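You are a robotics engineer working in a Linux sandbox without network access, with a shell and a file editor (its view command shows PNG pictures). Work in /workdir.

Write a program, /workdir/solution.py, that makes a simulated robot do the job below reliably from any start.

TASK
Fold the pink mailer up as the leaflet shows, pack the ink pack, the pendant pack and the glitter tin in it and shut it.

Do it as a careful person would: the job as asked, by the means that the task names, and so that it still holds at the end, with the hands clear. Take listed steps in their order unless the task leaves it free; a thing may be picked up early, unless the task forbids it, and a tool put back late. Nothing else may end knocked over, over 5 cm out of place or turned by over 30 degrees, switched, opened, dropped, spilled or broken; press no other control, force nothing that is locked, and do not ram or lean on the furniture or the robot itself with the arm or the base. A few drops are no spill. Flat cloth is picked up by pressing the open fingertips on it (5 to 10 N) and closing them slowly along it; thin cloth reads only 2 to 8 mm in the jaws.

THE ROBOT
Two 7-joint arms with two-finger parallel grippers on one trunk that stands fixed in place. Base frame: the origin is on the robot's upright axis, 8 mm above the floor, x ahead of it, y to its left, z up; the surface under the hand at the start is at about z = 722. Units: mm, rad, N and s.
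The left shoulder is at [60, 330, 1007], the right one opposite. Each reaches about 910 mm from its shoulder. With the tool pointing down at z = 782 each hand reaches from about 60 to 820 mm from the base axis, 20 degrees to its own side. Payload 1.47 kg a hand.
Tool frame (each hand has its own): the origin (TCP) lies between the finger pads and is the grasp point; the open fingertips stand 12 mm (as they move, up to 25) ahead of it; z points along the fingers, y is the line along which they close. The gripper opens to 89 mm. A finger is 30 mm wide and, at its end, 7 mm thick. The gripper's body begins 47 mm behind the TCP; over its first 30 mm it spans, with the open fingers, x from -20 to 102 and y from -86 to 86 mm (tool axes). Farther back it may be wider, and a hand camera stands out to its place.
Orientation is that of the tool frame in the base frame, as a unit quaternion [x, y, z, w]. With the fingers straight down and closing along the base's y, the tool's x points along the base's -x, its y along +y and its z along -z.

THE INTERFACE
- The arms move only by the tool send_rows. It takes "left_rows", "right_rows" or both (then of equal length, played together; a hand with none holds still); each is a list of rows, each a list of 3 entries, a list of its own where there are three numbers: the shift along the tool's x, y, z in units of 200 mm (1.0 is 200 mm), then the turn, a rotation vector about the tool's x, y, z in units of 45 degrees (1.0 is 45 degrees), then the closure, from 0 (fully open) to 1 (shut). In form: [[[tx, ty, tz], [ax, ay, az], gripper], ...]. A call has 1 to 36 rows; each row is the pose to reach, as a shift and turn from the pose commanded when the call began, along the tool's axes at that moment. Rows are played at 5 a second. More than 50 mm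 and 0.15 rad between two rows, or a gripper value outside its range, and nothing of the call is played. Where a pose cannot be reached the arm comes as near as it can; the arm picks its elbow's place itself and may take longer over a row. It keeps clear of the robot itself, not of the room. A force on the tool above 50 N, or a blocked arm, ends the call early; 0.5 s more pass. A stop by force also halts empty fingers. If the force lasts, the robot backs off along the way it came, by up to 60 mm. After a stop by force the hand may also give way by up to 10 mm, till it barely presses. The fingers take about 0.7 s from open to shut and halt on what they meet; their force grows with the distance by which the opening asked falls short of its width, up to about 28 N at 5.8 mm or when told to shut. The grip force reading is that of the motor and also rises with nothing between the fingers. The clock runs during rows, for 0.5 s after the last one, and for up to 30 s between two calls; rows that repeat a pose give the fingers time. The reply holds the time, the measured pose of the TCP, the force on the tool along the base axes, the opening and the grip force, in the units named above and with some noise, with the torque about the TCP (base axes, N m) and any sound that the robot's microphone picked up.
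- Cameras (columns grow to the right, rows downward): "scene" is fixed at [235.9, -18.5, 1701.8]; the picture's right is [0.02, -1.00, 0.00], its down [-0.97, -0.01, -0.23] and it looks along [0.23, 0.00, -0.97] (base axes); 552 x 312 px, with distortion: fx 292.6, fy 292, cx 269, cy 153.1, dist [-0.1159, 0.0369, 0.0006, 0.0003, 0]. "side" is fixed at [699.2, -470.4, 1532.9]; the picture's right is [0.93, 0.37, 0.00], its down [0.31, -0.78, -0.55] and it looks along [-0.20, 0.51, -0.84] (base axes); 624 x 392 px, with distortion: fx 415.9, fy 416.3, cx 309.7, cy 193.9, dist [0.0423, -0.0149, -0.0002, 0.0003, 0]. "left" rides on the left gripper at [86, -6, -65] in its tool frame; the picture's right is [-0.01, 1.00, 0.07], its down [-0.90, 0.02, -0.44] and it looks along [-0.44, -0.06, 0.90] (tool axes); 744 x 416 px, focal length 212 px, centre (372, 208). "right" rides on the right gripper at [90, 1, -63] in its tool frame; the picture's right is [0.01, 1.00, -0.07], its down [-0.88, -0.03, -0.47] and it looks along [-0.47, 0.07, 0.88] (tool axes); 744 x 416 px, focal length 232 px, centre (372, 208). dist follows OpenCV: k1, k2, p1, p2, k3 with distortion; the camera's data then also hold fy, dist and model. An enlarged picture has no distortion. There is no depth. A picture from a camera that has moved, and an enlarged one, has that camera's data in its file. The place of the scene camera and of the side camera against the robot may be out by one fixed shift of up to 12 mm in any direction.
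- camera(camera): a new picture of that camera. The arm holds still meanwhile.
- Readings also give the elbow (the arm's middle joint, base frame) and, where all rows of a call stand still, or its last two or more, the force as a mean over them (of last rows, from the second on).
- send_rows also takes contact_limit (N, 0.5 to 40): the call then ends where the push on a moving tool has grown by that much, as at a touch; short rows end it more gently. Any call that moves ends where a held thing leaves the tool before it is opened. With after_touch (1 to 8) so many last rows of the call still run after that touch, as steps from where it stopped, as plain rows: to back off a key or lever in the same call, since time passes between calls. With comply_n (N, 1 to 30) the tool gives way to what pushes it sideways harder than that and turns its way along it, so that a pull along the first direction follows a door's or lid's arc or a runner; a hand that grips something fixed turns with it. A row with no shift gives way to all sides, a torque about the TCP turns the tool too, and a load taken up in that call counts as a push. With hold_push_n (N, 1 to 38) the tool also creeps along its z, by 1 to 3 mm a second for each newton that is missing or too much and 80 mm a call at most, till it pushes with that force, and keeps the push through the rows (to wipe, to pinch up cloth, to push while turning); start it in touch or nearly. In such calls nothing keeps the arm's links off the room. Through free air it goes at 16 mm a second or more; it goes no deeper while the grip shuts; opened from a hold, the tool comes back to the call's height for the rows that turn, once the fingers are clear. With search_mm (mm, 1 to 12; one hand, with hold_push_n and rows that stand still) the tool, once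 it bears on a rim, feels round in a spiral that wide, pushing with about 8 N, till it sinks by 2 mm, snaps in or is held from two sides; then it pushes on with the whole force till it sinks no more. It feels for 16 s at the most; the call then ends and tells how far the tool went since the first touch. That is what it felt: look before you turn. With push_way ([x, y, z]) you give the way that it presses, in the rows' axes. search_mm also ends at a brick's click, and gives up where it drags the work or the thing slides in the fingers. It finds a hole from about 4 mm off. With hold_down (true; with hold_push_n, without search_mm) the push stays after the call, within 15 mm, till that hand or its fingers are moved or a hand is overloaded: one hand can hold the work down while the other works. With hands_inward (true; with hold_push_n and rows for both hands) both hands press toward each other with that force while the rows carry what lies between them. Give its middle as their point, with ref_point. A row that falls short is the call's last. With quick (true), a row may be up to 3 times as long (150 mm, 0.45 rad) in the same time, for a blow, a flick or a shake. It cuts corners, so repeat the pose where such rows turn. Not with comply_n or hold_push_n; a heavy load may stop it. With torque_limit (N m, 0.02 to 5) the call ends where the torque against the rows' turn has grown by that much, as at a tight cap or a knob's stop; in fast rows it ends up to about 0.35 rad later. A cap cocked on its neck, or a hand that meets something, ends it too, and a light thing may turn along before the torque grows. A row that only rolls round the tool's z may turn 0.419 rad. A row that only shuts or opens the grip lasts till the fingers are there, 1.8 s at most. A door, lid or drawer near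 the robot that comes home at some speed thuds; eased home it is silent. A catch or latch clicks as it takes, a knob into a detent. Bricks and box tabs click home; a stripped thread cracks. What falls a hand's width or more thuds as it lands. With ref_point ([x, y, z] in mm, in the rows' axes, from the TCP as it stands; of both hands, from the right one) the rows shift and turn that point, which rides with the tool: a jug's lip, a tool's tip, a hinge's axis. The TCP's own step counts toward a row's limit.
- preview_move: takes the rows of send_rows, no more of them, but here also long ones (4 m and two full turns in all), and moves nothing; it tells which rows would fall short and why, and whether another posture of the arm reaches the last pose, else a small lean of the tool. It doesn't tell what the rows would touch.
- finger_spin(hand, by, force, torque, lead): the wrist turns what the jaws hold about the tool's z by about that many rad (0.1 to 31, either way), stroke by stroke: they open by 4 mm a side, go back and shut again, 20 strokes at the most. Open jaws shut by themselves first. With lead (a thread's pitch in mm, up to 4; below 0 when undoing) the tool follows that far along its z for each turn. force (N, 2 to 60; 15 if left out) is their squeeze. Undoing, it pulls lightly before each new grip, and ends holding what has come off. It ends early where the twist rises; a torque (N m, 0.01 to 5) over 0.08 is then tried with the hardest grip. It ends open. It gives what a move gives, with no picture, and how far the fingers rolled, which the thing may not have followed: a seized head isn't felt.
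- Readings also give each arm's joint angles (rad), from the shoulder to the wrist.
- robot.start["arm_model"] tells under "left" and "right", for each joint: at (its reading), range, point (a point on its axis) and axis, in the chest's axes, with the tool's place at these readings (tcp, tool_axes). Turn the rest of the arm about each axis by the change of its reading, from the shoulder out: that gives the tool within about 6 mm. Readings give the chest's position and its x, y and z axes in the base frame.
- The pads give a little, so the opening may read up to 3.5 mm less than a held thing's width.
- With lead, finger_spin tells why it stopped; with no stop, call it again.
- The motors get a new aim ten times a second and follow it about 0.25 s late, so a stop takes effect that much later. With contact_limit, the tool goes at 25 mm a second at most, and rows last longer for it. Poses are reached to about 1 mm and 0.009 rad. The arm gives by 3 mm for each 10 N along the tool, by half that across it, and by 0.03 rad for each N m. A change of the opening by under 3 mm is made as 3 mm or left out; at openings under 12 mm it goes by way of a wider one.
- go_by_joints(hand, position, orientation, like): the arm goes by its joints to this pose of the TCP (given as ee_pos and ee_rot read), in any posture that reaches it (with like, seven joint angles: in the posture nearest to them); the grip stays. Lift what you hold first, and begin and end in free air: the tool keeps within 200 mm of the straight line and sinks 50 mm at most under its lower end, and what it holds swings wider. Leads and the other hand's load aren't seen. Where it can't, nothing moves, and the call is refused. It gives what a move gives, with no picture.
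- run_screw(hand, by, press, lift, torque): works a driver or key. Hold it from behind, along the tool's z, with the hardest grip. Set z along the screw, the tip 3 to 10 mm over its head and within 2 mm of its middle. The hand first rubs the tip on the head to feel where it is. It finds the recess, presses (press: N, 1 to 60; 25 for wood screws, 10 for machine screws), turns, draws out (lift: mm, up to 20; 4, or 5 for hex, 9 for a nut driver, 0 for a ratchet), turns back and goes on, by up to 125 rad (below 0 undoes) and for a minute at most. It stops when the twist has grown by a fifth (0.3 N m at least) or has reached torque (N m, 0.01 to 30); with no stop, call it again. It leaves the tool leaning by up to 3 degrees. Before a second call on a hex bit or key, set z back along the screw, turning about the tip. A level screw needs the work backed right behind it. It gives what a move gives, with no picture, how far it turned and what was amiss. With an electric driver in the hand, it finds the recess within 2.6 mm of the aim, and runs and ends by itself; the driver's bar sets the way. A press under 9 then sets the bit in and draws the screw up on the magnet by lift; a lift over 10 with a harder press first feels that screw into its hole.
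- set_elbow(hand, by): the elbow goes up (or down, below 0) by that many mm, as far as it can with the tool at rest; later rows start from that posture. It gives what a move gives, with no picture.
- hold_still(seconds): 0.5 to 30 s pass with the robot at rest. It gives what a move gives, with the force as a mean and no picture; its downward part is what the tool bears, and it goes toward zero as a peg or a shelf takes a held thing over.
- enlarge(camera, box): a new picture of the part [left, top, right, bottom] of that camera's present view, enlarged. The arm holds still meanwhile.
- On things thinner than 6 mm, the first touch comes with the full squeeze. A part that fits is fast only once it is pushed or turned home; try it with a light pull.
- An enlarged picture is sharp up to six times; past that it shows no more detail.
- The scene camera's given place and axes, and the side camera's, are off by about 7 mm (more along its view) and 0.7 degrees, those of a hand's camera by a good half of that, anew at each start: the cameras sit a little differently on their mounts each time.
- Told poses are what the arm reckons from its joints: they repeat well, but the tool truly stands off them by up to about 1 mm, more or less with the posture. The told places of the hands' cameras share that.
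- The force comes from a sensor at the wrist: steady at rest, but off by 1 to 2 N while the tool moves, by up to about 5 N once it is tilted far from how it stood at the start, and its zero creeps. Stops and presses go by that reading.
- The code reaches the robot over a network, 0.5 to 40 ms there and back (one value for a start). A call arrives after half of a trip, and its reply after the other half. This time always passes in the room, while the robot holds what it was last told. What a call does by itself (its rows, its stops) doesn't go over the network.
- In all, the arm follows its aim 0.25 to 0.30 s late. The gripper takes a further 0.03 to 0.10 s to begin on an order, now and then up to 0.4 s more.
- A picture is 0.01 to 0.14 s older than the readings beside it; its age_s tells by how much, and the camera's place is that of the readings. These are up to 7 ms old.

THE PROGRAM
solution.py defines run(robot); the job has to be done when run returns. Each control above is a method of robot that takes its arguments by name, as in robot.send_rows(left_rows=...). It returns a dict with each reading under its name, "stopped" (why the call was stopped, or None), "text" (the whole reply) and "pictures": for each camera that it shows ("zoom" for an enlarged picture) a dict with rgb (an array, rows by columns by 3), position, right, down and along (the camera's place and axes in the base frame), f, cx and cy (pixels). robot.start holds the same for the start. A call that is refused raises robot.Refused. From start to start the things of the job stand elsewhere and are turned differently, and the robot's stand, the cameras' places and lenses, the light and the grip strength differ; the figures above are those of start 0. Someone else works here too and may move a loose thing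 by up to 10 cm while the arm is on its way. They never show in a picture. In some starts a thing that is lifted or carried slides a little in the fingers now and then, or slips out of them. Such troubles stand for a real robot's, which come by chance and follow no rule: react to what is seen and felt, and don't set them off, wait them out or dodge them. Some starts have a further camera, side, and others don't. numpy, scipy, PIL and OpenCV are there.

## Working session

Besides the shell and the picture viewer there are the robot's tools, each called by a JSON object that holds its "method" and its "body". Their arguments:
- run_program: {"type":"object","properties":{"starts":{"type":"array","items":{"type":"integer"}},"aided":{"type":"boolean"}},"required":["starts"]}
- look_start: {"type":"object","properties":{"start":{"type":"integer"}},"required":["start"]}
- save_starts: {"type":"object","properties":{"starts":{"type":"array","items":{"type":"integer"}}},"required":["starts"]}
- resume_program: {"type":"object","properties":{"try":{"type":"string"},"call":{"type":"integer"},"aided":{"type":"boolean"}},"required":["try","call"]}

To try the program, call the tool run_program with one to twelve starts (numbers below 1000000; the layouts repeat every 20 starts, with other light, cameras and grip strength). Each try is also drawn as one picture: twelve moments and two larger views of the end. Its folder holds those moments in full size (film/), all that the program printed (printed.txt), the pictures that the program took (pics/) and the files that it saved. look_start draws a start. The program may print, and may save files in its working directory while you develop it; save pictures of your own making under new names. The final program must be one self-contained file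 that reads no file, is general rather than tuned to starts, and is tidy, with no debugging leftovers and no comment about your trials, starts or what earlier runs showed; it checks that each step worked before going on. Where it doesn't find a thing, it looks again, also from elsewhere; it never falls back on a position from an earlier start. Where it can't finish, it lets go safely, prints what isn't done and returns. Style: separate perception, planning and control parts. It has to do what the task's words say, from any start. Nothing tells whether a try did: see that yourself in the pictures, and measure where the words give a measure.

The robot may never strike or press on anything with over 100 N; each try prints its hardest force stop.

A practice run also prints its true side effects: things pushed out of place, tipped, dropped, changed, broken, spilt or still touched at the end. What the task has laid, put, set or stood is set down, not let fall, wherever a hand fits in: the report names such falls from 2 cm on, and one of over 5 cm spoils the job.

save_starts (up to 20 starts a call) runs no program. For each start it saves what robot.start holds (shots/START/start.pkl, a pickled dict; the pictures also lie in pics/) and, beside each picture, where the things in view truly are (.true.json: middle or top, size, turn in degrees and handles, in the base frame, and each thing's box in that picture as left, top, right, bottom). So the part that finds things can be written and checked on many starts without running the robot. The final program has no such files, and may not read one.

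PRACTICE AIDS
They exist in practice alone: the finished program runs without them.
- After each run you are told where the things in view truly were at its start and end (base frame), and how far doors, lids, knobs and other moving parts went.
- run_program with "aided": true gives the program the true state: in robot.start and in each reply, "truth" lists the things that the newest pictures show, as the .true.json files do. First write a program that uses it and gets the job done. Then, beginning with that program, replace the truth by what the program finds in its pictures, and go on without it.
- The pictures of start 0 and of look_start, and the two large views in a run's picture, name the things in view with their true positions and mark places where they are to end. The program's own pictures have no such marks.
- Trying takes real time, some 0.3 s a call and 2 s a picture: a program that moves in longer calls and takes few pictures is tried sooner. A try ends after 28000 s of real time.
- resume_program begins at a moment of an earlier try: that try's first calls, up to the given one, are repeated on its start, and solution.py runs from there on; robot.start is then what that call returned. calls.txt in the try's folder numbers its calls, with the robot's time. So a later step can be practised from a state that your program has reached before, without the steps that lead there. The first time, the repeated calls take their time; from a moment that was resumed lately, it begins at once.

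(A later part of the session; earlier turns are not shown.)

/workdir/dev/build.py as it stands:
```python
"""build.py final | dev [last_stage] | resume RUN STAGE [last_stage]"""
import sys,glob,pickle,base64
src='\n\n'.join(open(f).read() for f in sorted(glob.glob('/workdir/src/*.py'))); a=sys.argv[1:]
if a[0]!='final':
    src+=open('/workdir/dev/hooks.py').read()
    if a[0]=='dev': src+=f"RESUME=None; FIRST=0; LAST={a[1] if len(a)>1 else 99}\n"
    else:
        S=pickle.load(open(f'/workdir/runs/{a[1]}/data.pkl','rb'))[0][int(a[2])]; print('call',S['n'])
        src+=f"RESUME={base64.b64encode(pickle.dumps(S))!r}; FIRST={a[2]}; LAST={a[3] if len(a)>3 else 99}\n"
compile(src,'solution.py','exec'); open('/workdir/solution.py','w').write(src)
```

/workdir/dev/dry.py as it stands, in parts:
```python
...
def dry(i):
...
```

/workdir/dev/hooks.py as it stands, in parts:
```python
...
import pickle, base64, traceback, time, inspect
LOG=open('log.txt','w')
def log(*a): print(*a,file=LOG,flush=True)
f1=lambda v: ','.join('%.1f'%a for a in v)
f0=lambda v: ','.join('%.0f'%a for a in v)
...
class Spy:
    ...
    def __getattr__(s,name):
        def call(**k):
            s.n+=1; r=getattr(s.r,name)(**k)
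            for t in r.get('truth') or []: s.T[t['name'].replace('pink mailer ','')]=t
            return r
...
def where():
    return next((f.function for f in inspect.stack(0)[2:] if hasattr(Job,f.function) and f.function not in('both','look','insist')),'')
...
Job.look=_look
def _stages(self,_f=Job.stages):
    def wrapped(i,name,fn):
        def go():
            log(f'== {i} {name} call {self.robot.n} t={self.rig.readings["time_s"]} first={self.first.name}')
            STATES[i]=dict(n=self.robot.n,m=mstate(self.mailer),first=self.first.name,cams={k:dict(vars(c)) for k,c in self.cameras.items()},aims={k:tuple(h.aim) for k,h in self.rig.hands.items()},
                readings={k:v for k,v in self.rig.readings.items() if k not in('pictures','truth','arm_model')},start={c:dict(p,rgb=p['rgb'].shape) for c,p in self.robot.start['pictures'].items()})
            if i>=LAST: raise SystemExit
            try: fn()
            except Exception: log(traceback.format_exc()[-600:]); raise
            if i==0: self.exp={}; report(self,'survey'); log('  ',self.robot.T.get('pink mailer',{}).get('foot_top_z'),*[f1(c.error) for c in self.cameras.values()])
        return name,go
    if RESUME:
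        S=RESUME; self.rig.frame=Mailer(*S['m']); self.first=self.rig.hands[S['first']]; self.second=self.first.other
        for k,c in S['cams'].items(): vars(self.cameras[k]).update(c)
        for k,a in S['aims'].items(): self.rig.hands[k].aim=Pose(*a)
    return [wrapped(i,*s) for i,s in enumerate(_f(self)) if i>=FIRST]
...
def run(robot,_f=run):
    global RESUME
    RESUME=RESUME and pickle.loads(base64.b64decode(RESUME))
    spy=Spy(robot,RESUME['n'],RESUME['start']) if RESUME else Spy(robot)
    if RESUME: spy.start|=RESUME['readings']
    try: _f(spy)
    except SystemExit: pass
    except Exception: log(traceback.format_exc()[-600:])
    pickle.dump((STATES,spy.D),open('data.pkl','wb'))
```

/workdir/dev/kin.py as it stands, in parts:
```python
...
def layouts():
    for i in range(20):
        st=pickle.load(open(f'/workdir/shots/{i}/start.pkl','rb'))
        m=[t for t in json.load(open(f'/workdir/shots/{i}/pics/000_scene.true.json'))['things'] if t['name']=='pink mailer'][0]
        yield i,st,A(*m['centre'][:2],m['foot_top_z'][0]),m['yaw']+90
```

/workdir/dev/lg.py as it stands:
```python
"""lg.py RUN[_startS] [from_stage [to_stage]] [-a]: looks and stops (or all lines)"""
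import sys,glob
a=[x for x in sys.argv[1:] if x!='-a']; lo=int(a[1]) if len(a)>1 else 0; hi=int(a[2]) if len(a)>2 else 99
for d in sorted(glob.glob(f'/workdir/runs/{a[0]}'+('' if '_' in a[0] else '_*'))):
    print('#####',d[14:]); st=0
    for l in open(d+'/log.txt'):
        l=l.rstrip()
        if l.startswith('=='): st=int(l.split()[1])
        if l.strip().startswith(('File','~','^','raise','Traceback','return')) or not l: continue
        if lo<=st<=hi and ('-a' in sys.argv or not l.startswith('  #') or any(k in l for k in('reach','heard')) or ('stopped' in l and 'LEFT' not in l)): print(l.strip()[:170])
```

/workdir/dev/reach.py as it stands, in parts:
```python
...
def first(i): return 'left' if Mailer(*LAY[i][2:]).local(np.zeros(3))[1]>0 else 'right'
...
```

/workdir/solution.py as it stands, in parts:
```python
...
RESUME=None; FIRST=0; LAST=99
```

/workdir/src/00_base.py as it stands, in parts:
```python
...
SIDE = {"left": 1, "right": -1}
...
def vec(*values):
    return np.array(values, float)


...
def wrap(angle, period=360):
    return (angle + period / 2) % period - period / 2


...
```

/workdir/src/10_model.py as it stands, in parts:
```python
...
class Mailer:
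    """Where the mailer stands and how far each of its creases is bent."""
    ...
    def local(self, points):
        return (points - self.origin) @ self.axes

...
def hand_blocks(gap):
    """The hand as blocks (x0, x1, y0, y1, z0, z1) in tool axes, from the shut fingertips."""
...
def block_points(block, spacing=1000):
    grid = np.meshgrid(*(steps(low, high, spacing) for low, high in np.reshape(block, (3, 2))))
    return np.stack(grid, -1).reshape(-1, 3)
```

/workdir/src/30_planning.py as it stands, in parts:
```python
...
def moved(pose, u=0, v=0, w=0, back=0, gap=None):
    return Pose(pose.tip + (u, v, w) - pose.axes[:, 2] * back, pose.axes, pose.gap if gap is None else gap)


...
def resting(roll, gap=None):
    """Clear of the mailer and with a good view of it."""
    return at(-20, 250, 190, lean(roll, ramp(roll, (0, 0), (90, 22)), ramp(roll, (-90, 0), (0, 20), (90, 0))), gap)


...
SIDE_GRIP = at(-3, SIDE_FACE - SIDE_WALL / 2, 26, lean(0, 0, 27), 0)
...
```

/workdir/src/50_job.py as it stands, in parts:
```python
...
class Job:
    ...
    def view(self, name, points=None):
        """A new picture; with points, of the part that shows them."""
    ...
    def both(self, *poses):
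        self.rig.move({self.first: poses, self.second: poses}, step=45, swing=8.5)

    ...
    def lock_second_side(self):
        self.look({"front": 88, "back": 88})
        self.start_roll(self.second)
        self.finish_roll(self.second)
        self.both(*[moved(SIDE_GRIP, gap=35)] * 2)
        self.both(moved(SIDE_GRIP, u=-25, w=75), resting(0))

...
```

```bash
cd /workdir && python3 dev/lg.py 037_start1 3 5; python3 dev/lg.py 037_start1 6 -a; for s in 12 15 18; do python3 dev/lg.py 037_start$s -a | grep -E "####|q7|reach|raise_back" | cut -c1-140; done
```

```text
##### 037_start1
== 3 raising the back wall call 85 t=102.3 first=right
#92 LOOK pin c0.73 400,-9,727 -6.9 err 0.1,1.1 0.1
#100 LOOK raise_back_wall c0.79 399,-8,727 -7.3 err 0.2,0.7 -0.3 BW=70/70 L=1
== 4 folding the ears in call 102 t=131.7 first=right
#107 LOOK grip_front_wall c0.87 399,-8,727 -7.0 err 0.3,1.0 0.0 FW=90/90 BW=66/66
#113 LOOK fold_back_ear c0.80 400,-8,727 -7.2 err 0.2,1.9 -0.2 BW=62/62 RBE=85/84
#119 LOOK fold_front_ear c0.87 400,-8,727 -7.2 err 0.2,1.5 -0.2 BW=62/62 RFE=86/84
#124 LOOK leave_front_wall c0.87 401,-7,727 -7.3 err -0.1,1.6 -0.3 FW=70/70 BW=62
#130 LOOK grip_front_wall c0.83 402,-7,727 -7.3 err 0.6,0.9 -0.3 FW=91/90 BW=61/60
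#136 LOOK fold_back_ear c0.83 403,-6,727 -7.1 err 0.3,1.6 -0.1 BW=62 LBE=86/84
#142 LOOK fold_front_ear c0.85 401,-8,727 -7.2 err -0.2,0.8 -0.2 BW=62/62 LFE=84/82
== 5 raising the side walls call 142 t=187.8 first=right
#151 LOOK crease_side c0.83 402,-9,727 -7.2 err 1.1,0.8 -0.2 BW=63/62 LOW=44/40
#157 LOOK leave_front_wall c0.80 403,-10,727 -6.9 err 0.7,0.8 0.1 FW=70/70 BW=63 LOW=45/40 LWT=-3/1 LIW=-3/1
#163 LOOK grip_front_wall c0.83 403,-9,727 -7.1 err 0.3,0.9 -0.1 FW=90/89 BW=62/61 LOW=43/38 LWT=-4/1 LIW=-4/1
#172 LOOK crease_side c0.83 405,-7,727 -7.0 err -0.5,1.5 -0.0 BW=62/61 LOW=42/38 LWT=-4/1 LIW=-3/1 ROW=41/40
##### 037_start1
== 6 locking the first side wall call 172 t=231.9 first=right
#173 leave_front_wall l -74,43,36 F -1,-0,1 gap 43.9
#174 leave_front_wall l -88,70,108 F -1,0,0 gap 43.9
#177 LOOK leave_front_wall c0.81 405,-8,727 -7.1 err -0.3,1.0 -0.1 FW=71/70 BW=62/61
#178 lock_first_side l 0,113,71 F 0,1,-1
#179 lock_first_side l 1,112,60 e 1.2,-0.3,2.8 F -1,0,6 gap 64.5
#180 lock_first_side l 0,111,56 F -1,-0,6 gap 65.3
#183 LOOK lock_first_side c0.82 405,-9,727 -7.1 err -0.2,0.1 -0.1 FW=89/89 BW=84/83
#184 start_roll r -20,231,44 F 1,-1,-1 oF -4,1,11
#185 start_roll r -20,117,115 F 1,-0,-1 oF -4,1,11
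#186 start_roll r -15,91,82 F 2,-0,2 gap 68.4 oF -4,0,11
#187 lock_first_side l -1,112,49 e 0.6,0.3,-11.6 F -0,-0,5 gap 68.1
#188 finish_roll r -22,103,22 e 0.4,-4.6,3.7 F -0,-5,9 gap 23.7 oF -1,-0,7
#189 finish_roll r -23,111,23 e -0.5,2.1,-1.5 F -1,-3,8 gap 9.1 oF -1,-1,7
#190 finish_roll r -22,114,21 e 0.0,4.2,-4.0 F 1,-3,-0 gap 14.0 oF -1,-1,7  heard: click, click
#191 finish_roll r -3,110,26 F 0,-1,0 gap 13.3 oF -1,-1,7
#192 finish_roll r -3,111,26 F 0,1,-0 gap 10.9 oF -1,-0,7
#193 finish_roll r -3,111,15 e -0.3,0.6,10.3 F 0,1,3 gap 10.9 oF -1,0,4 TOUCH
#194 finish_roll r -3,109,26 F 0,-0,0 gap 34.8 oF -1,-0,4
#197 LOOK finish_roll c0.69 407,-11,727 -6.8 err 0.0,-1.4 0.2 LBE=86/81
#198 grip_side_wall r -3,109,26 F 0,-3,0 gap 9.6 oF -0,-1,4
#199 lock_first_side l -3,115,72 e -0.5,0.2,-1.9 F -0,-0,-0 gap 64.7
#200 lock_first_side l -2,115,81 F -1,-0,-0 gap 64.7
#201 lock_first_side l -30,280,150 F -2,0,1
== 7 locking the second side wall call 201 t=278.9 first=right
#204 LOOK lock_second_side c0.75 407,-10,727 -7.0 err -0.8,1.2 -0.0 FW=89/89 BW=92/89 LWT=-5/1 LIW=-4/1
#205 start_roll l -23,252,11 F -3,-0,2
#206 start_roll l -20,118,114 F -3,1,2
#207 start_roll l -14,90,82 F -2,1,3 gap 68.9
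#208 finish_roll l -22,104,22 e 0.5,-3.3,3.9 F -0,-5,9 gap 22.4 oF 0,-3,-0
#209 finish_roll l -22,111,23 e -0.1,1.7,-1.4 F -1,-2,7 gap 9.6 oF -0,-4,0
#210 finish_roll l -22,113,21 e -0.3,2.8,-3.3 F -1,-4,2 gap 14.0 oF 0,-4,-0
#211 finish_roll l -4,111,25 F -1,-1,1 gap 13.5  heard: click, click
#212 finish_roll l -4,110,25 F -2,-3,0 gap 9.6 oF 1,-3,-0
#213 finish_roll l -5,110,15 e -1.7,-0.2,10.3 F -3,-3,7 gap 9.6 TOUCH
#214 finish_roll l -3,111,26 F -2,0,0 gap 34.8
#217 LOOK finish_roll c0.70 407,-10,727 -7.0 err -1.5,1.6 -0.0 LFE=83/90 LBE=82/90
#218 lock_second_side r -2,110,26 F 1,-1,-0 gap 34.3
#218 lock_second_side l -3,110,27 F -1,-0,0 gap 34.8
#219 lock_second_side r -30,107,132 e -10.3,-143.4,-58.3 F 1,-4,-1 gap 10.4 oF -2,-3,1 stopped in row 5 (left hand): the force on the tool passed its limit at 62 N (the r
#219 lock_second_side l -28,115,136 e -8.0,-135.5,-53.9 F -2,-3,1 gap 10.4 oF 1,-4,-1 stopped in row 5 (left hand): the force on the tool passed its limit at 62 N (the re
: poses, self.second: poses}, step=45, swing=8.5)
played = self.play(hands, rows[:self.ROWS], options)
try: return _f(self,hands,rows,options)
<run_path>.Trouble: stopped in row 5 (left hand): the force on the tool passed its limit at 62 N (the readings are from after the stop); the commanded pose is now the mea
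##### 037_start12
#12 survey l -19,249,189 F 0,-0,0 q7=-175 el 72,489,1258
#48 push_front_wall l -164,24,43 e -2.8,-0.9,27.0 F 0,-0,0 oF 1,1,31  left hand out of reach, approached as far as the arm can: row 3 (row 3
<run_path>.Trouble: left hand out of reach, approached as far as the arm can: row 3 (row 3: the arm would meet the robot's body; short by 4.
##### 037_start15
#12 survey l 15,21,27 F -0,-0,0 q7=167 el 240,226,1220
#13 survey l 14,20,4 e -0.7,-0.1,21.0 F 0,-1,1 q7=167 el 247,219,1210 TOUCH
#14 survey l 15,21,25 F 0,-0,-0 q7=167 el 239,225,1220
#15 survey l 15,20,43 F -0,-0,0 q7=166 el 233,228,1227
#87 raise_back_wall r 0,195,113 F 0,-1,-0
#94 raise_back_wall l 279,107,56 F 0,-0,0 oF -1,-1,19
#95 raise_back_wall l 35,40,46 F 2,-1,2 oF -1,-1,19
#96 raise_back_wall l 28,40,39 e 9.7,-0.2,14.2 F 7,8,27 oF -3,-1,22
#97 raise_back_wall l 194,107,133 F -0,-1,0 oF -2,-1,20
#98 raise_back_wall l -20,250,190 F -0,-0,-0 oF -2,-1,19
#101 LOOK raise_back_wall c0.77 457,-82,722 21.6 err 0.1,-0.7 -0.4 BW=69/70 L=2
#102 raise_back_wall r -2,194,10 e -3.2,-2.0,-9.3 F 0,-1,0
#103 raise_back_wall r 1,196,113 F 0,-0,0
#165 crease_side l -21,295,122 e -0.9,-4.7,2.1 F 0,-0,-0 oF -2,0,8  left hand out of reach, approached as far as the arm can: row 13 (row 13
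<run_path>.Trouble: left hand out of reach, approached as far as the arm can: row 13 (row 13: the arm would meet the robot's body; short by 
##### 037_start18
#12 survey l -20,249,190 F 0,-0,0 q7=-175 el 181,519,1202
#84 raise_back_wall l 1,196,112 F 0,-0,-0
#91 raise_back_wall r 279,106,56 F 0,2,-0 oF -1,-0,19
#92 raise_back_wall r 34,41,47 F 3,2,3 oF -1,-0,20
#93 raise_back_wall r 28,40,39 e 9.6,-0.4,14.0 F 10,10,27 oF -1,-0,19
#94 raise_back_wall r 195,107,134 F -0,1,0 oF -2,-1,20
#95 raise_back_wall r -20,251,190 F 0,1,-0 q7=171 el -91,-505,1194 oF -2,-1,20
#98 LOOK raise_back_wall c0.77 415,75,727 -35.2 err 0.8,-0.1 -0.2 BW=69/70 L=2
#99 raise_back_wall l -3,193,9 e -1.7,-2.9,-10.2 F 0,-1,-0
#100 raise_back_wall l -2,196,113 F -0,0,-0
#106 fold_back_ear r 63,237,143 e -3.4,83.2,118.6 F -0,2,0 oF -2,-1,7  right hand out of reach, approached as far as the arm can: row 5 (row
<run_path>.Trouble: right hand out of reach, approached as far as the arm can: row 5 (row 5: the arm would meet the robot's body; short by 2
```

```bash
cd /workdir && cat dev/kin.py dev/reach.py; python3 - <<'EOF'
import pickle
s=pickle.load(open('/workdir/shots/0/start.pkl','rb'))
import json
print(json.dumps(s['arm_model'])[:3000])
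EOF
```

```text
import numpy as np,pickle,json
from scipy.spatial.transform import Rotation as Rot
A=lambda *a: np.array(a,float); rad=np.radians
def rod(a,t):
    K=np.array([[0,-a[2],a[1]],[a[2],0,-a[0]],[-a[1],a[0],0]]); return np.eye(3)+np.sin(t)*K+(1-np.cos(t))*K@K
def rot(axis,deg):
    axis=np.array(axis,float); return rod(axis/np.linalg.norm(axis),rad(deg))
def frame(z,x):
    z=np.array(z,float); z/=np.linalg.norm(z); x=np.array(x,float); x=x-z*(x@z); x/=np.linalg.norm(x)
    return np.c_[x,np.cross(z,x),z]
def DN(deg): return frame([0,0,-1],[np.cos(rad(deg)),np.sin(rad(deg)),0])
class Arm:
    def __init__(s,start,h):
        m=start['arm_model'][h]; s.q0=A(*m['at']); s.lim=np.array(m['range']); s.P=np.array(m['point'])+start['chest position']; s.Ax=np.array(m['axis']); s.Ax/=np.linalg.norm(s.Ax,axis=1)[:,None]
        s.t=A(*m['tcp'])+start['chest position']; s.R=np.array(m['tool_axes']).T
    def fk(s,q):
        R=np.eye(3); t=np.zeros(3); P=[];X=[]
        for p,a,d in zip(s.P,s.Ax,q-s.q0):
            P.append(R@p+t); X.append(R@a); R=R@rod(a,d); t=P[-1]-R@p
        return R@s.t+t,R@s.R,np.array(P),np.array(X)
    def ik(s,p,R,q,n=60,free7=False):
        q=q.copy()
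        for i in range(n):
            t,Rt,P,X=s.fk(q); e=np.r_[(p-t)/300,Rot.from_matrix(R@Rt.T).as_rotvec()]
            err=np.linalg.norm(e)
            if err<1e-3: break
            J=np.r_[np.cross(X,t-P).T/300,X.T]
            q+=J.T@np.linalg.solve(J@J.T+1e-3*np.eye(6),e*min(1,.15/err))
            k=6 if free7 else 7
            q[:k]=np.clip(q,*s.lim.T)[:k]
        return q,err
def layouts():
    for i in range(20):
        st=pickle.load(open(f'/workdir/shots/{i}/start.pkl','rb'))
        m=[t for t in json.load(open(f'/workdir/shots/{i}/pics/000_scene.true.json'))['things'] if t['name']=='pink mailer'][0]
        yield i,st,A(*m['centre'][:2],m['foot_top_z'][0]),m['yaw']+90
from lib import *
import kin
from scipy.optimize import least_squares
LAY=list(kin.layouts())
def solve(arm,p,R):
    lo,hi=arm.lim.T.copy(); lo[6],hi[6]=-9,9; best=None
    def f(q):
        t,Rt,P,X=arm.fk(q); return np.r_[(t-p)/300,Rotation.from_matrix(Rt@R.T).as_rotvec()]
    def J(q):
        t,Rt,P,X=arm.fk(q); return np.r_[np.cross(X,t-P).T/300,X.T]
    for seed in([1.1,-.3,-.6,2.1,-.2,1.3,1],[2.2,-.3,-2.1,2.6,1.5,1.1,0],[.5,-.4,.1,2.6,.5,.7,1.5]):
        r=least_squares(f,np.clip(seed,lo+.01,hi-.01),J,bounds=(lo,hi),max_nfev=40)
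        if best is None or r.cost<best.cost: best=r
        if best.cost<1e-6: break
    return best.x,np.sqrt(2*best.cost),''.join(str(j+1) for j in range(6) if min(best.x[j]-lo[j],hi[j]-best.x[j])<.01)
def base(i,h,p):
    _,st,O,yaw=LAY[i]; M=np.diag((1.,SIDE[h],1)); B=turn(W,yaw); R=B@M@p.axes@M
    return O+B@M@p.tip-R[:,2]*25,R
def first(i): return 'left' if Mailer(*LAY[i][2:]).local(np.zeros(3))[1]>0 else 'right'
def check(name,p):
    out=[]
    for i in range(20):
        for h in HANDS:
            q,e,l=solve(kin.Arm(LAY[i][1],h),*base(i,h,p))
            if e>.005: out.append(f"{i}{'F' if h==first(i) else 'S'}:{e:.2f}j{l}")
    print(name,*out[:8])
if __name__=='__main__':
    a=kin.Arm(LAY[1][1],'left'); print(np.degrees(a.lim).T.round()); print(a.P.round().tolist()); print([(i,int(O[0]),int(O[1]),int(y)) for i,_,O,y in LAY])
    check('sidegrip',SIDE_GRIP); check('setin',holding(-26,37,0,0)); check('sweep0',moved(lid_sweep(27),u=20,back=40)); check('front',around_front_wall(70)[0]); check('raise',moved(side_raise(12),v=35)); check('ears',on_ears(112,89)); check('carry',wing_pinch(73,9,21))
{"left": {"at": [0.88767, -0.2611, -0.41853, 2.11778, -0.11013, 1.26501, -2.62637], "range": [[-3.05433, 3.05433], [-2.02458, 2.05949], [-3.05433, 3.05433], [-0.05236, 3.15905], [-3.05433, 3.05433], [-1.65806, 3.10669], [-3.05433, 3.05433]], "point": [[60.0, 330.0, 0.0], [60.0, 330.0, 0.0], [12.3, 388.7, 283.1], [58.1, 366.2, 295.5], [366.7, 201.3, 265.8], [366.7, 201.3, 265.8], [432.8, 163.8, 168.8]], "axis": [[0.0, 0.0, -1.0], [0.7756, 0.6312, 0.0], [0.1629, -0.2002, -0.9661], [0.4609, 0.8812, -0.1049], [-0.8299, 0.4698, 0.301], [0.4926, 0.8702, -0.0002], [0.0, 0.0002, 1.0]], "slides": [false, false, false, false, false, false, false], "tcp": [432.8, 163.8, 19.0], "tool_axes":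 [[-1.0, -0.0001, 0.0], [-0.0001, 1.0, -0.0002], [0.0, -0.0002, -1.0]]}, "right": {"at": [1.14598, -0.42167, -0.67056, 2.20016, -0.26808, 1.29102, -2.54486], "range": [[-3.05433, 3.05433], [-2.02458, 2.05949], [-3.05433, 3.05433], [-0.05236, 3.15905], [-3.05433, 3.05433], [-1.65806, 3.10669], [-3.05433, 3.05433]], "point": [[60.0, -330.0, 0.0], [60.0, -330.0, 0.0], [10.6, -439.2, 267.3], [55.8, -418.5, 284.2], [356.8, -239.2, 260.8], [356.8, -239.2, 260.8], [419.6, -196.7, 163.7]], "axis": [[0.0, 0.0, 1.0], [-0.9111, 0.4122, 0.0], [-0.1687, -0.3729, 0.9124], [-0.4802, 0.8395, 0.2543], [0.7952, 0.539, -0.2778], [-0.5611, 0.8278, -0.0001], [-0.0013, -0.001, -1.0]], "slides": [false, false, false, false, false, false, false], "tcp": [419.4, -196.8, 13.9], "tool_axes": [[-1.0, 0.001, 0.0013], [0.001, 1.0, -0.001], [-0.0013, -0.001, -1.0]]}}
```

```bash
cd /workdir && python3 - <<'EOF'
p='src/50_job.py'; s=open(p).read()
s=s.replace("self.both(moved(SIDE_GRIP, u=-25, w=75), resting(0))","self.both(moved(SIDE_GRIP, u=-25, w=75, gap=35), resting(0))")
open(p,'w').write(s)
p='dev/hooks.py'; s=open(p).read()
s=s.replace("""            for t in r.get('truth') or []""","""            if 'left_joint angles' in r: print(s.n,where(),*r['left_joint angles'],*r['right_joint angles'],file=QLOG,flush=True)
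            for t in r.get('truth') or []""").replace("LOG=open('log.txt','w')","LOG=open('log.txt','w'); QLOG=open('q.txt','w')")
s=s.replace("def _stages(","""def _spot(view,thing,middle,reach,cell,_f=spot_thing):
    s=_f(view,thing,middle,reach,cell); t=SPY[0].T.get(thing.name)
    log(f'  SPOT {view.camera.name} {thing.name} {s.score:.2f}',*(['err',f1((s.foot-t['centre'])[:2]),'%.0f'%wrap(s.yaw-t['yaw'],thing.period)] if t else [f0(s.foot)])); return s
spot_thing=_spot; SPY=[]
def _stages(""").replace("    if RESUME: spy.start|=","    SPY.append(spy)\n    if RESUME: spy.start|=")
open(p,'w').write(s)
EOF
python3 dev/build.py resume 037_start1 7; cat dev/dry.py
```

```text
call 201
"""Kinematic dry run of the job: catches code errors, hand-hand/table/panel contacts of the non-finger parts and joint limits."""
from lib import *
import lib,coll,kin,inspect
class Fake:
    class Refused(Exception): pass
    def __init__(s,st):
        s.start=st; s.r={k:v for k,v in st.items()}; s.t=0; s.n=0; s.rows=[]
    def send_rows(s,left_rows=None,right_rows=None,**k):
        s.n+=1; base={h:(vec(*s.r[h+'_ee_pos']),Rotation.from_quat(s.r[h+'_ee_rot']).as_matrix()) for h in HANDS}; s.t+=.5+.2*len(left_rows or right_rows)
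        fr=[f for f in inspect.stack(0) if f.filename.endswith('50_job.py') and f.function!='both'][0]; s.r=dict(s.r,stopped=None,text='')
        for i in range(len(left_rows or right_rows)):
            for h,rows in(('left',left_rows),('right',right_rows)):
                if rows:
                    p,R=base[h]; p1=p+R@rows[i][0]*200; R1=Rotation.from_matrix(R)*Rotation.from_rotvec(vec(*rows[i][1])*45,degrees=True)
                    assert np.linalg.norm(p1-s.r[h+'_ee_pos'])<50 and (Rotation.from_quat(s.r[h+'_ee_rot']).inv()*R1).magnitude()<.15
                    s.r[h+'_ee_pos'],s.r[h+'_ee_rot'],s.r[h+'_finger_gap']=p1,R1.as_quat(),max(89*(1-rows[i][2]),s.thick or {'grip_side_wall':9,'finish_roll':9,'attempt':3}.get(fr.function,0))
                    s.job.rig.readings=s.r; s.rows.append((f'{fr.function}:{fr.lineno}',h,{n:x.measured() for n,x in s.job.rig.hands.items()},s.job.mailer))
                    if 'contact_limit' in k and s.job.rig.hands[h].reached.tip[2]<=3: s.r['stopped']=f'row {i+1}'; return s.r
        return s.r
def dry(i):
    _,st,O,yaw=LAY[i]; f=Fake(st); f.thick=0; job=f.job=Job(f); M=Mailer(O,yaw)
    T={t['name']:t for g in glob.glob(f'/workdir/shots/{i}/pics/*.true.json') for t in json.load(open(g))['things']}
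    job.view=lambda *a:None; lib.sweep_for_mailer=lambda *a:(1,M); lib.learn_colours=lambda *a:0; lib.calibrate=lambda *a:M
    lib.spot_thing=lambda v,t,*a:Sighting(1,vec(*T[t.name]['centre'][:2],O[2]),T[t.name]['yaw'])
    def look(e=None,*a,**k): job.rig.frame=job.mailer.bent(e or {}); return job.mailer.bends
    job.look=look; pk=job.pack
    def pack(t): f.thick=t.width; r=pk(t); f.thick=0; return r
    job.pack=pack; job.is_packed=lambda *a:True
    for k,(n,fn) in enumerate(job.stages()): fn()
    return f
LAY=list(kin.layouts())
if sys.argv[1]=='c':
    f=dry(int(sys.argv[2])); print(f.n,'calls',f.t,'s',f.job.first.name); out={}
    for w,h,P,m in f.rows:
        wp=lambda p:(m.local(p.tip),m.axes.T@p.axes,1-p.gap/89)
        ang={''.join(x[0] for x in k.replace('outer','o w').replace('ledge','w t').replace('inner','i w').replace('wing','l w').split()).upper():v for k,v in m.bends.items() if ' ' in k}|dict(FW=m.bends['front'],BW=m.bends['back'],L=m.bends['lid'],TF=m.bends['flap'])
        far=np.linalg.norm(P['left'].tip-P['right'].tip)>260
        for k,d in coll.near(wp(P[h]),ang,4,None if far else wp(P[OTHER[h]])).items():
            if not k.startswith(('tip','fing')) or 'other' in k: out.setdefault((w,h[0]),set()).add(k.replace('+','').replace('-',''))
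    for k,v in out.items(): print(*k,*sorted(v))
else:
    for i in map(int,sys.argv[2:]) if sys.argv[2:] else range(20):
        f=dry(i); arms={h:kin.Arm(f.start,h) for h in HANDS}; q={h:arms[h].q0.copy() for h in HANDS}; bad={}; rng={h:[0,0] for h in HANDS}
        for w,h,P,m in f.rows:
            q[h],e=arms[h].ik(P[h].tip-P[h].axes[:,2]*25,P[h].axes,q[h],free7=True); a=np.degrees(q[h][6]); rng[h]=[min(rng[h][0],round(a)),max(rng[h][1],round(a))]
            if e>.01 or abs(a)>172: bad[w+h[0]]=round(float(e),2) if e>.01 else round(a)
        print(i,f.job.first.name,rng,bad)
```

{"method": "resume_program", "body": {"try": "037_start1", "call": 201, "aided": true}}

```text
start 1: the program ran to its end; ended at 365 s after 63 calls; force stops 1, the hardest at 50 N; side effects: gift pendant is still touched; gift mailer front is still touched; picture: runs/038_start1/film.png
truly, at the start (base frame, mm): pink mailer middle [401.0, -6.0, 729.0], turned -96.0 degrees; ink pack middle [584.0, -274.0, 737.0], turned 99.0 degrees; pink mailer inside top [405.0, -6.0, 731.0], turned -96.0 degrees; pendant pack middle [732.0, 191.0, 736.0], turned 12.0 degrees; glitter tin middle [573.0, 238.0, 736.0], turned -98.0 degrees; pink mailer right back ear middle [489.0, -159.0, 729.0], turned to 0.0 degrees (shut 90.0, open 0.0); pink mailer right outer wall middle [385.0, -153.0, 729.0], turned to 0.0 degrees (shut 90.0, open 0.0); pink mailer right wall top middle [381.0, -190.0, 729.0], turned to 0.0 degrees (shut 90.0, open 0.0); pink mailer right inner wall middle [377.0, -226.0, 729.0], turned to 0.0 degrees (shut 90.0, open 0.0); pink mailer left wall top middle [420.0, 178.0, 729.0], turned to 0.0 degrees (shut 90.0, open 0.0); pink mailer left outer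 wall middle [417.0, 141.0, 729.0], turned to 0.0 degrees (shut 90.0, open 0.0); pink mailer left inner wall middle [424.0, 214.0, 729.0], turned to 0.0 degrees (shut 90.0, open 0.0); pink mailer left back ear middle [520.0, 124.0, 729.0], turned to 0.0 degrees (shut 90.0, open 0.0); pink mailer back wall middle [506.0, -17.0, 729.0], turned to -0.0 degrees (shut 90.0, open 0.0); pink mailer right front ear middle [282.0, -136.0, 729.0], turned to -0.0 degrees (shut 90.0, open 0.0); pink mailer right lid wing middle [597.0, -156.0, 729.0], turned to 0.0 degrees (shut 90.0, open 0.0)
truly, at the end (base frame, mm): pink mailer middle [390.0, -6.0, 729.0], turned -94.0 degrees; ink pack middle [373.0, -41.0, 740.0], turned -3.0 degrees; pink mailer inside top [394.0, -6.0, 731.0], turned -94.0 degrees; pendant pack middle [377.0, 28.0, 739.0], turned 86.0 degrees; glitter tin middle [573.0, 238.0, 736.0], turned -98.0 degrees; pink mailer front wall middle [318.0, -1.0, 763.0], turned to 88.9 degrees (shut 90.0, open 0.0); pink mailer left front ear middle [358.0, 107.0, 763.0], turned to 89.6 degrees (shut 90.0, open 0.0); pink mailer left inner wall middle [397.0, 100.0, 764.0], turned to 87.0 degrees (shut 90.0, open 0.0); pink mailer left outer wall middle [398.0, 107.0, 764.0], turned to 89.6 degrees (shut 90.0, open 0.0); pink mailer left wall top middle [397.0, 104.0, 797.0], turned to 92.4 degrees (shut 90.0, open 0.0); pink mailer left back ear middle [437.0, 102.0, 763.0], turned to 89.6 degrees (shut 90.0, open 0.0); pink mailer back wall middle [462.0, -10.0, 764.0], turned to 89.4 degrees (shut 90.0, open 0.0); pink mailer right front ear middle [344.0, -113.0, 763.0], turned to 89.6 degrees (shut 90.0, open 0.0); pink mailer right inner wall middle [383.0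, -112.0, 764.0], turned to 88.7 degrees (shut 90.0, open 0.0); pink mailer right wall top middle [383.0, -116.0, 797.0], turned to 90.7 degrees (shut 90.0, open 0.0); pink mailer right outer wall middle [383.0, -119.0, 764.0], turned to 89.6 degrees (shut 90.0, open 0.0)
truly, parts that move: pink mailer right back ear turns from 90 (shut) to 0 (open) degrees: 0 at the start, -10.9 to 91.7 on the way, 89.6 at the end; pink mailer right outer wall turns from 90 (shut) to 0 (open) degrees: 0 at the start, 0 to 90.4 on the way, 89.6 at the end; pink mailer right wall top turns from 90 (shut) to 0 (open) degrees: 0 at the start, 0 to 92 on the way, 90.7 at the end; pink mailer right inner wall turns from 90 (shut) to 0 (open) degrees: 0 at the start, 0 to 106.3 on the way, 88.7 at the end; pink mailer left wall top turns from 90 (shut) to 0 (open) degrees: 0 at the start, -0.2 to 93.5 on the way, 92.4 at the end; pink mailer left outer wall turns from 90 (shut) to 0 (open) degrees: 0 at the start, -0.1 to 90.4 on the way, 89.6 at the end; pink mailer left inner wall turns from 90 (shut) to 0 (open) degrees: 0 at the start, 0 to 105.9 on the way, 87 at the end; pink mailer left back ear turns from 90 (shut) to 0 (open) degrees: 0 at the start, -10.9 to 90.9 on the way, 89.6 at the end
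Stopped while packing the things: stopped in row 4 (left hand): the force on the tool passed its limit at 50 N (the readings are from after the stop); the commanded pose is now the measured one.
Not done: packing the things, bending the flap and the wings, shutting the lid
```

```bash
cd /workdir && python3 dev/lg.py 038_start1 8 -a | cut -c1-120; ls runs/038_start1/film
```

```text
##### 038_start1
== 8 packing the things call 219 t=310.7 first=right
#222 LOOK pack c0.70 408,-10,727 -6.9 err -0.0,1.9 0.1 LFE=83/90 RBE=84/90
SPOT scene ink pack 0.87 err 0.1,-0.1 0
SPOT left ink pack 0.25 err 12.1,17.9 81
SPOT right ink pack 0.95 err 0.1,-0.1 0
SPOT scene pendant pack 0.67 err -0.9,2.9 -3
SPOT left pendant pack 0.13 err -6.9,-0.1 -12
SPOT right pendant pack -0.00 err -654.9,-699.1 -12
SPOT scene glitter tin 0.96 err -0.9,0.9 -7
SPOT left glitter tin 0.91 err -0.9,3.9 -7
SPOT right glitter tin 0.47 err -6.9,-491.1 -7
#226 pick_up r 109,295,115 F 0,-1,-0
#227 pick_up r 207,241,66 F 0,-0,-0
SPOT right ink pack 0.93 err -0.9,-1.1 0
#229 pick_up r 205,242,6 F 1,-0,-0 gap 70.7
#230 pick_up r 205,242,5 F 1,-0,-0 gap 46.8
#231 pick_up r 205,242,33 F 0,-0,-1 gap 46.8
#232 pick_up r 110,294,33 F 0,-1,-1 gap 46.8
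#233 set_in r -28,194,33 F 0,-0,-1 gap 46.8
#236 LOOK set_in c0.72 409,-10,727 -6.9 err 0.4,2.1 0.1 RBE=84/90 RWT=96/91
#237 set_in r -18,36,18 F 0,-0,-0 gap 46.8
#238 set_in r -18,37,9 e -0.1,-0.0,3.2 F 0,-1,0 gap 46.8 TOUCH
#239 set_in r -17,37,9 F 0,-0,-0 gap 55.6
#240 set_in r -18,38,33 F 0,-0,-0 gap 55.6
#241 set_in r -28,37,106 F 1,-0,-0 gap 55.6
#242 pack r -20,250,190 F 1,-1,-0
#245 LOOK pack c0.71 409,-10,727 -6.9 err 0.6,1.3 0.1 LFE=83/90 RBE=84/90 RWT=96/91
SPOT scene ink pack 0.84 err -0.3,1.2 -2
SPOT left ink pack 0.90 err -0.3,1.2 -2
SPOT right ink pack 0.88 err -0.3,4.2 -2
SPOT scene pendant pack 0.67 err -0.3,3.2 -3
SPOT left pendant pack 0.15 err -6.3,0.2 -12
SPOT right pendant pack -0.00 err -654.3,-698.8 -12
SPOT scene glitter tin 0.94 err -0.3,1.2 -7
SPOT left glitter tin 0.92 err -0.3,4.2 -7
SPOT right glitter tin 0.37 err -324.3,-214.8 -7
#249 pick_up l 110,295,115 F -1,-1,0
#250 pick_up l 295,242,66 F -1,-0,0
SPOT left pendant pack 0.71 err 1.7,2.2 0
#252 pick_up l 298,242,6 F -1,-0,1 gap 75.9
#253 pick_up l 298,241,6 F -2,-1,3 gap 54.3
#254 pick_up l 298,242,33 F -1,-0,0 gap 54.3
#255 pick_up l 110,294,33 F -1,-0,-0 gap 54.3
#256 set_in l -28,195,33 F -1,-1,0 gap 54.3
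#259 LOOK set_in c0.75 409,-10,727 -6.8 err 0.9,0.8 0.2 LFE=83/90 LBE=85/90 RWT=96/91
#260 set_in l -17,32,18 F -1,-0,-0 gap 54.3
#261 set_in l -18,32,10 e 0.2,0.1,4.9 F -1,-0,0 gap 54.3 TOUCH
#262 set_in l -18,32,10 F -1,-0,0 gap 63.2
#263 set_in l -18,32,34 F -1,-0,0 gap 63.2
#264 set_in l -62,33,21 e -0.0,0.7,7.6 F -2,-1,4 gap 24.4 stopped in row 4 (left hand): the force on the tool passed its
ution.py", line 786, in go
played = self.play(hands, rows[:self.ROWS], options)
try: return _f(self,hands,rows,options)
<run_path>.Trouble: stopped in row 4 (left hand): the force on the tool passed its limit at 50 N (the readings are from 
00_0s.png
01_22s.png
02_50s.png
03_75s.png
04_92s.png
05_112s.png
06_145s.png
07_177s.png
08_212s.png
09_252s.png
10_313s.png
11_365s.png
```

View /workdir/runs/038_start1/film.png

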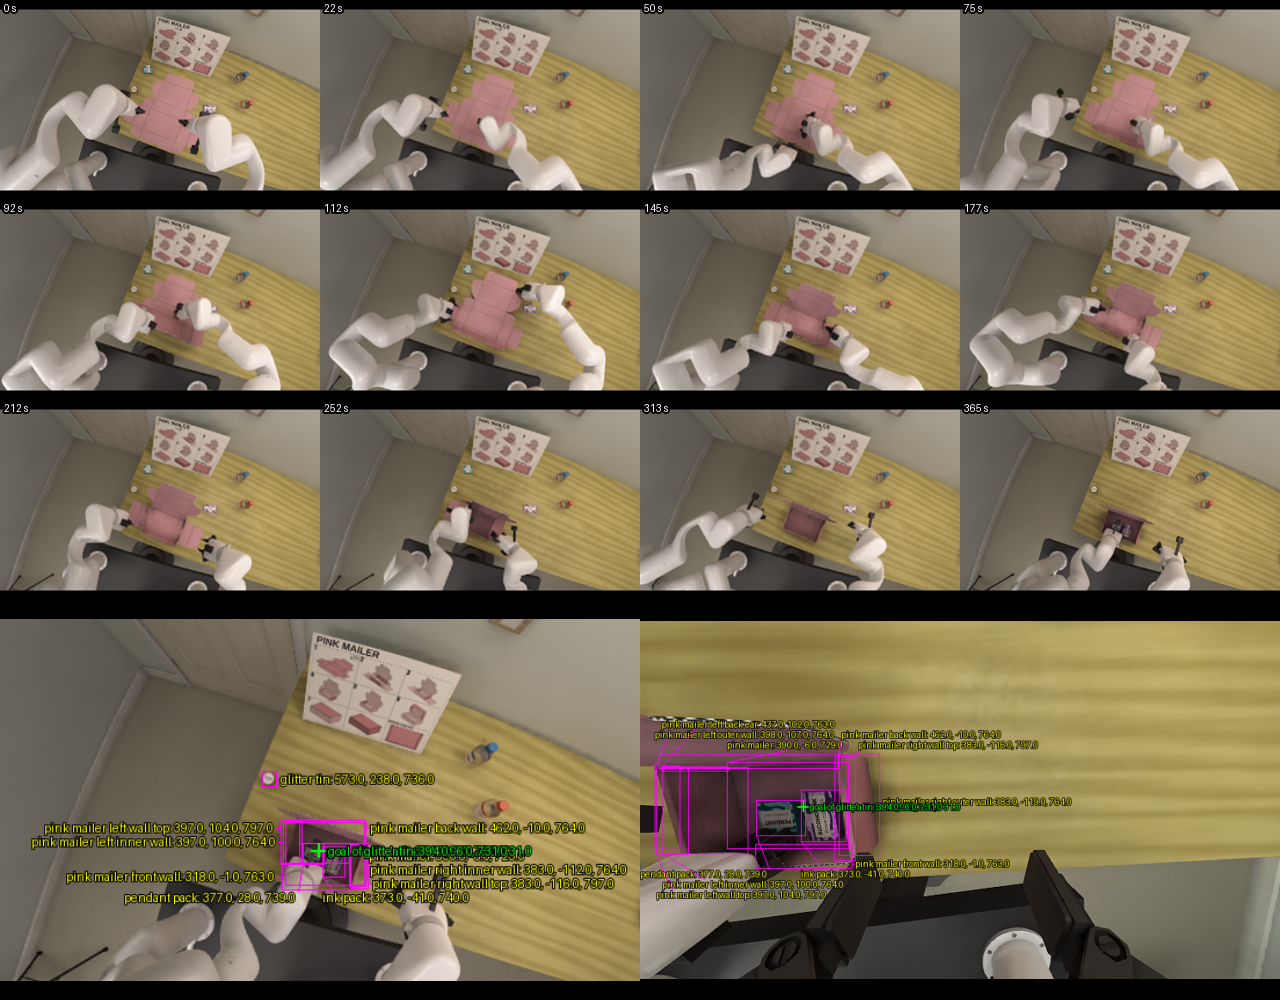

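```bash
cd /workdir
python3 - <<'EOF'
import numpy as np
L=[l.split() for l in open('/workdir/runs/038_start1/q.txt')]
for l in L[::4]: print(l[0],l[1],np.degrees(np.array(l[2:],float)).round().astype(int).tolist())
EOF
cd dev; python3 - <<'EOF'
from lib import *
import kin
for i,st,O,yaw in kin.layouts():
    m=Mailer(O,yaw); T={t['name']:t for g in glob.glob(f'/workdir/shots/{i}/pics/*.true.json') for t in json.load(open(g))['things']}
    cl=sorted((int(np.linalg.norm(m.local(vec(*t['centre']))[:2])),*m.local(vec(*t['centre']))[:2].astype(int).tolist(),int(t['foot_top_z'][1]-O[2])) for k,t in T.items() if 'centre' in t and 'foot_top_z' in t and not any(w in k for w in('mailer','ink pack','pendant','glitter','leaflet')))
    print(i,O[:2].astype(int),int(yaw),'L',m.local(vec(60,330,1007))[:2].astype(int),'R',(m.local(vec(60,-330,1007))[:2]*(1,-1)).astype(int),cl[:1])
EOF
```

```text
205 start_roll [-16, 13, 7, 149, 75, 45, -90, 129, 39, -68, 153, 76, 10, -1]
209 finish_roll [52, 7, -21, 152, -49, 7, 72, 129, 39, -68, 153, 76, 10, 0]
213 finish_roll [59, 13, -31, 144, -97, 3, 120, 129, 39, -69, 153, 76, 10, 0]
226 pick_up [58, -43, -41, 156, -45, 47, 41, 122, 19, -116, 150, 32, 26, -13]
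231 pick_up [58, -43, -41, 156, -45, 47, 41, 145, -34, -142, 113, -6, 42, -96]
238 set_in [58, -43, -41, 156, -45, 47, 41, 107, 26, -54, 145, 27, 14, 38]
242 pack [58, -43, -41, 156, -45, 47, 41, 158, 63, -139, 164, 40, 55, -6]
253 pick_up [153, -70, -124, 72, -45, 56, -52, 158, 63, -138, 164, 40, 55, -5]
260 set_in [106, 26, -53, 142, 37, 14, 15, 158, 63, -138, 164, 40, 55, -5]
264 set_in [120, 23, -62, 149, 33, 12, 23, 158, 63, -138, 164, 40, 55, -5]
0 [375  10] -11 L [-370  254] R [-244  393] []
1 [401  -6] -6 L [-374  298] R [-305  357] []
2 [429 -29] 4 L [-343  383] R [-389  274] []
3 [425  29] 5 L [-337  331] R [-394  325] []
4 [388  39] -9 L [-369  236] R [-266  415] []
5 [405 -71] -1 L [-351  394] R [-340  264] []
6 [397  66] 0 L [-337  264] R [-337  396] []
7 [ 442 -100] -2 L [-396  416] R [-373  243] []
8 [439 -40] 15 L [-270  455] R [-441  182] []
9 [450  20] -9 L [-433  245] R [-330  406] []
10 [432  64] -14 L [-425  168] R [-265  472] []
11 [370  21] -3 L [-325  292] R [-291  366] []
12 [407 116] -19 L [-397   89] R [-182  534] []
13 [475 -31] 11 L [-338  433] R [-464  214] []
14 [390  30] -5 L [-354  270] R [-297  387] []
15 [459 -84] 21 L [-224  529] R [-460   86] []
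16 [356  -7] -1 L [-301  331] R [-290  328] []
17 [ 429 -114] 12 L [-268  511] R [-405  134] []
18 [420  79] -34 L [-438    6] R [-69 540] []
19 [446 -35] 2 L [-373  378] R [-396  281] []
```

```bash
cd /workdir/dev && python3 - <<'EOF'
s=open('dry.py').read()
s=s[:s.index("else:\n    for i in map(int")]+'''elif sys.argv[1]=='p':
    out={}
    for i in map(int,sys.argv[2:]):
        f=dry(i)
        for w,h,P,m in f.rows:
            p=P[h]; S=vec(60,330*SIDE[h],1007); c=p.tip-272*p.axes[:,2]; d=np.linalg.norm(c-S)
            pts=np.vstack([block_points(b) for b in hand_blocks(p.gap)[:6]])@p.axes.T+p.tip; low=pts[pts[:,2]<1060]
            b=np.linalg.norm((low-S)[:,:2],axis=1).min() if len(low) else 999
            e=p.axes.T@(S+vec(-30,50*SIDE[h],285)-c); q7=abs(np.degrees(np.arctan2(e[1],e[0])))
            tag=f"{i}{'F' if h==f.job.first.name else 'S'}"
            for k,v,lim in(('d',d,235),('b',b,160),('q',q7,22)):
                if v<lim: o=out.setdefault(w,{}); o[k,tag]=min(o.get((k,tag),999),v)
    for w,o in sorted(out.items(),key=lambda e:int(e[0].split(':')[1])): print(w,*[f'{k}{v:.0f}@{t}' for (k,t),v in sorted(o.items())])
'''
open('dry.py','w').write(s)
EOF
python3 dry.py p 18 12 16
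```

```text
survey:76 q17@18S
survey:78 b143@18F q14@18F
survey:87 q20@12F q0@12S q8@18F q0@18S
survey:88 q20@12F q8@18F
survey:92 q20@12F q8@18F
attempt:99 q9@18F
raise_front_wall:110 b131@12S q1@12S q2@18S
raise_front_wall:113 q13@18F
raise_front_wall:116 b122@12S d210@12S q2@12S q19@18S
raise_front_wall:117 b140@12S q0@12S q0@18S
raise_front_wall:118 q17@18F
lift_front_edge:122 b137@12S q9@18S
lift_front_edge:123 b137@12S q10@18S
lift_front_edge:127 b138@12S q9@18S
lift_front_edge:130 b149@12S q5@12S q0@18S
lift_front_edge:131 b156@12S q18@12S q2@18S
lift_front_edge:132 b129@12S q18@12S q2@18S
push_front_wall:137 b96@12S b134@18S d165@12S d215@18S q0@12S q5@18S
push_front_wall:138 b106@12S b144@18S d174@12S d225@18S q0@12S q19@18S
push_front_wall:139 b137@12S d207@12S q0@12S q19@18S
attempt:145 q18@12F q1@18F
attempt:146 q20@12F q1@18F
leave_front_wall:155 q20@12F q1@18F
leave_front_wall:156 q18@12F q4@18F
attempt:167 b143@18F q14@18F
attempt:182 b157@18F
attempt:185 b143@18F q14@18F
fold_back_ear:205 b149@18F d232@18F
fold_back_ear:208 q17@12F q0@18F
fold_back_ear:209 b124@18F d231@12F d182@18F
fold_front_ear:215 d233@16S d223@18F q14@12F q6@18F
fold_front_ear:216 d235@16S q14@12F q0@18F
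fold_front_ear:217 q5@18F
raise_side_walls:224 d224@16S
raise_side_walls:226 q21@12F q1@18F
attempt:235 b57@12F b27@18F d120@12F d228@16S d68@18F q3@18F
attempt:236 q21@12F q1@18F
attempt:237 b62@12F b31@18F d115@12F d64@18F
attempt:238 q20@12F q1@18F
attempt:239 b86@12F b153@16S b71@18F d161@12F d220@16F d209@16S d135@18F q0@18F
attempt:240 b68@12F b153@16S b43@18F d128@12F d220@16F d209@16S d88@18F q1@18F
lock_first_side:259 d216@16S
start_roll:270 b68@12F b44@18F d128@12F d223@16F d214@16S d88@18F q1@18F
start_roll:271 b95@12F b153@16S b83@18F d162@12F d220@16F d209@16S d136@18F q4@18F
start_roll:272 d223@16F d211@16S
finish_roll:275 d224@16S
pick_up:332 q2@12F q3@12S q2@16F q6@16S q2@18F q2@18S
pick_up:339 q17@12S q4@16F q6@16S
pick_up:340 q17@12S q4@16F q6@16S
pick_up:343 q17@12S q4@16F q6@16S
pick_up:344 d230@18F q2@12F q3@12S q2@16F q6@16S q2@18F q2@18S
set_in:350 b148@16F b142@16S d206@16F d200@16S
bend_lid_flaps:380 d220@18F
sweep_wing:397 b153@18F d212@18F
sweep_wing:398 b145@18F d206@18F
sweep_wing:399 b89@18F d155@18F
pinch_wing:403 b98@18F d159@18F
pinch_wing:404 b127@18F d187@18F
shut_lid:419 d225@18F
shut_lid:425 b136@16F
shut_lid:426 b135@16F
shut_lid:427 b112@12F b130@16F b98@18F d196@12F d207@18F
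shut_lid:431 b92@12F b126@16F b97@18F d145@12F d186@16F d155@18F q6@18F
```

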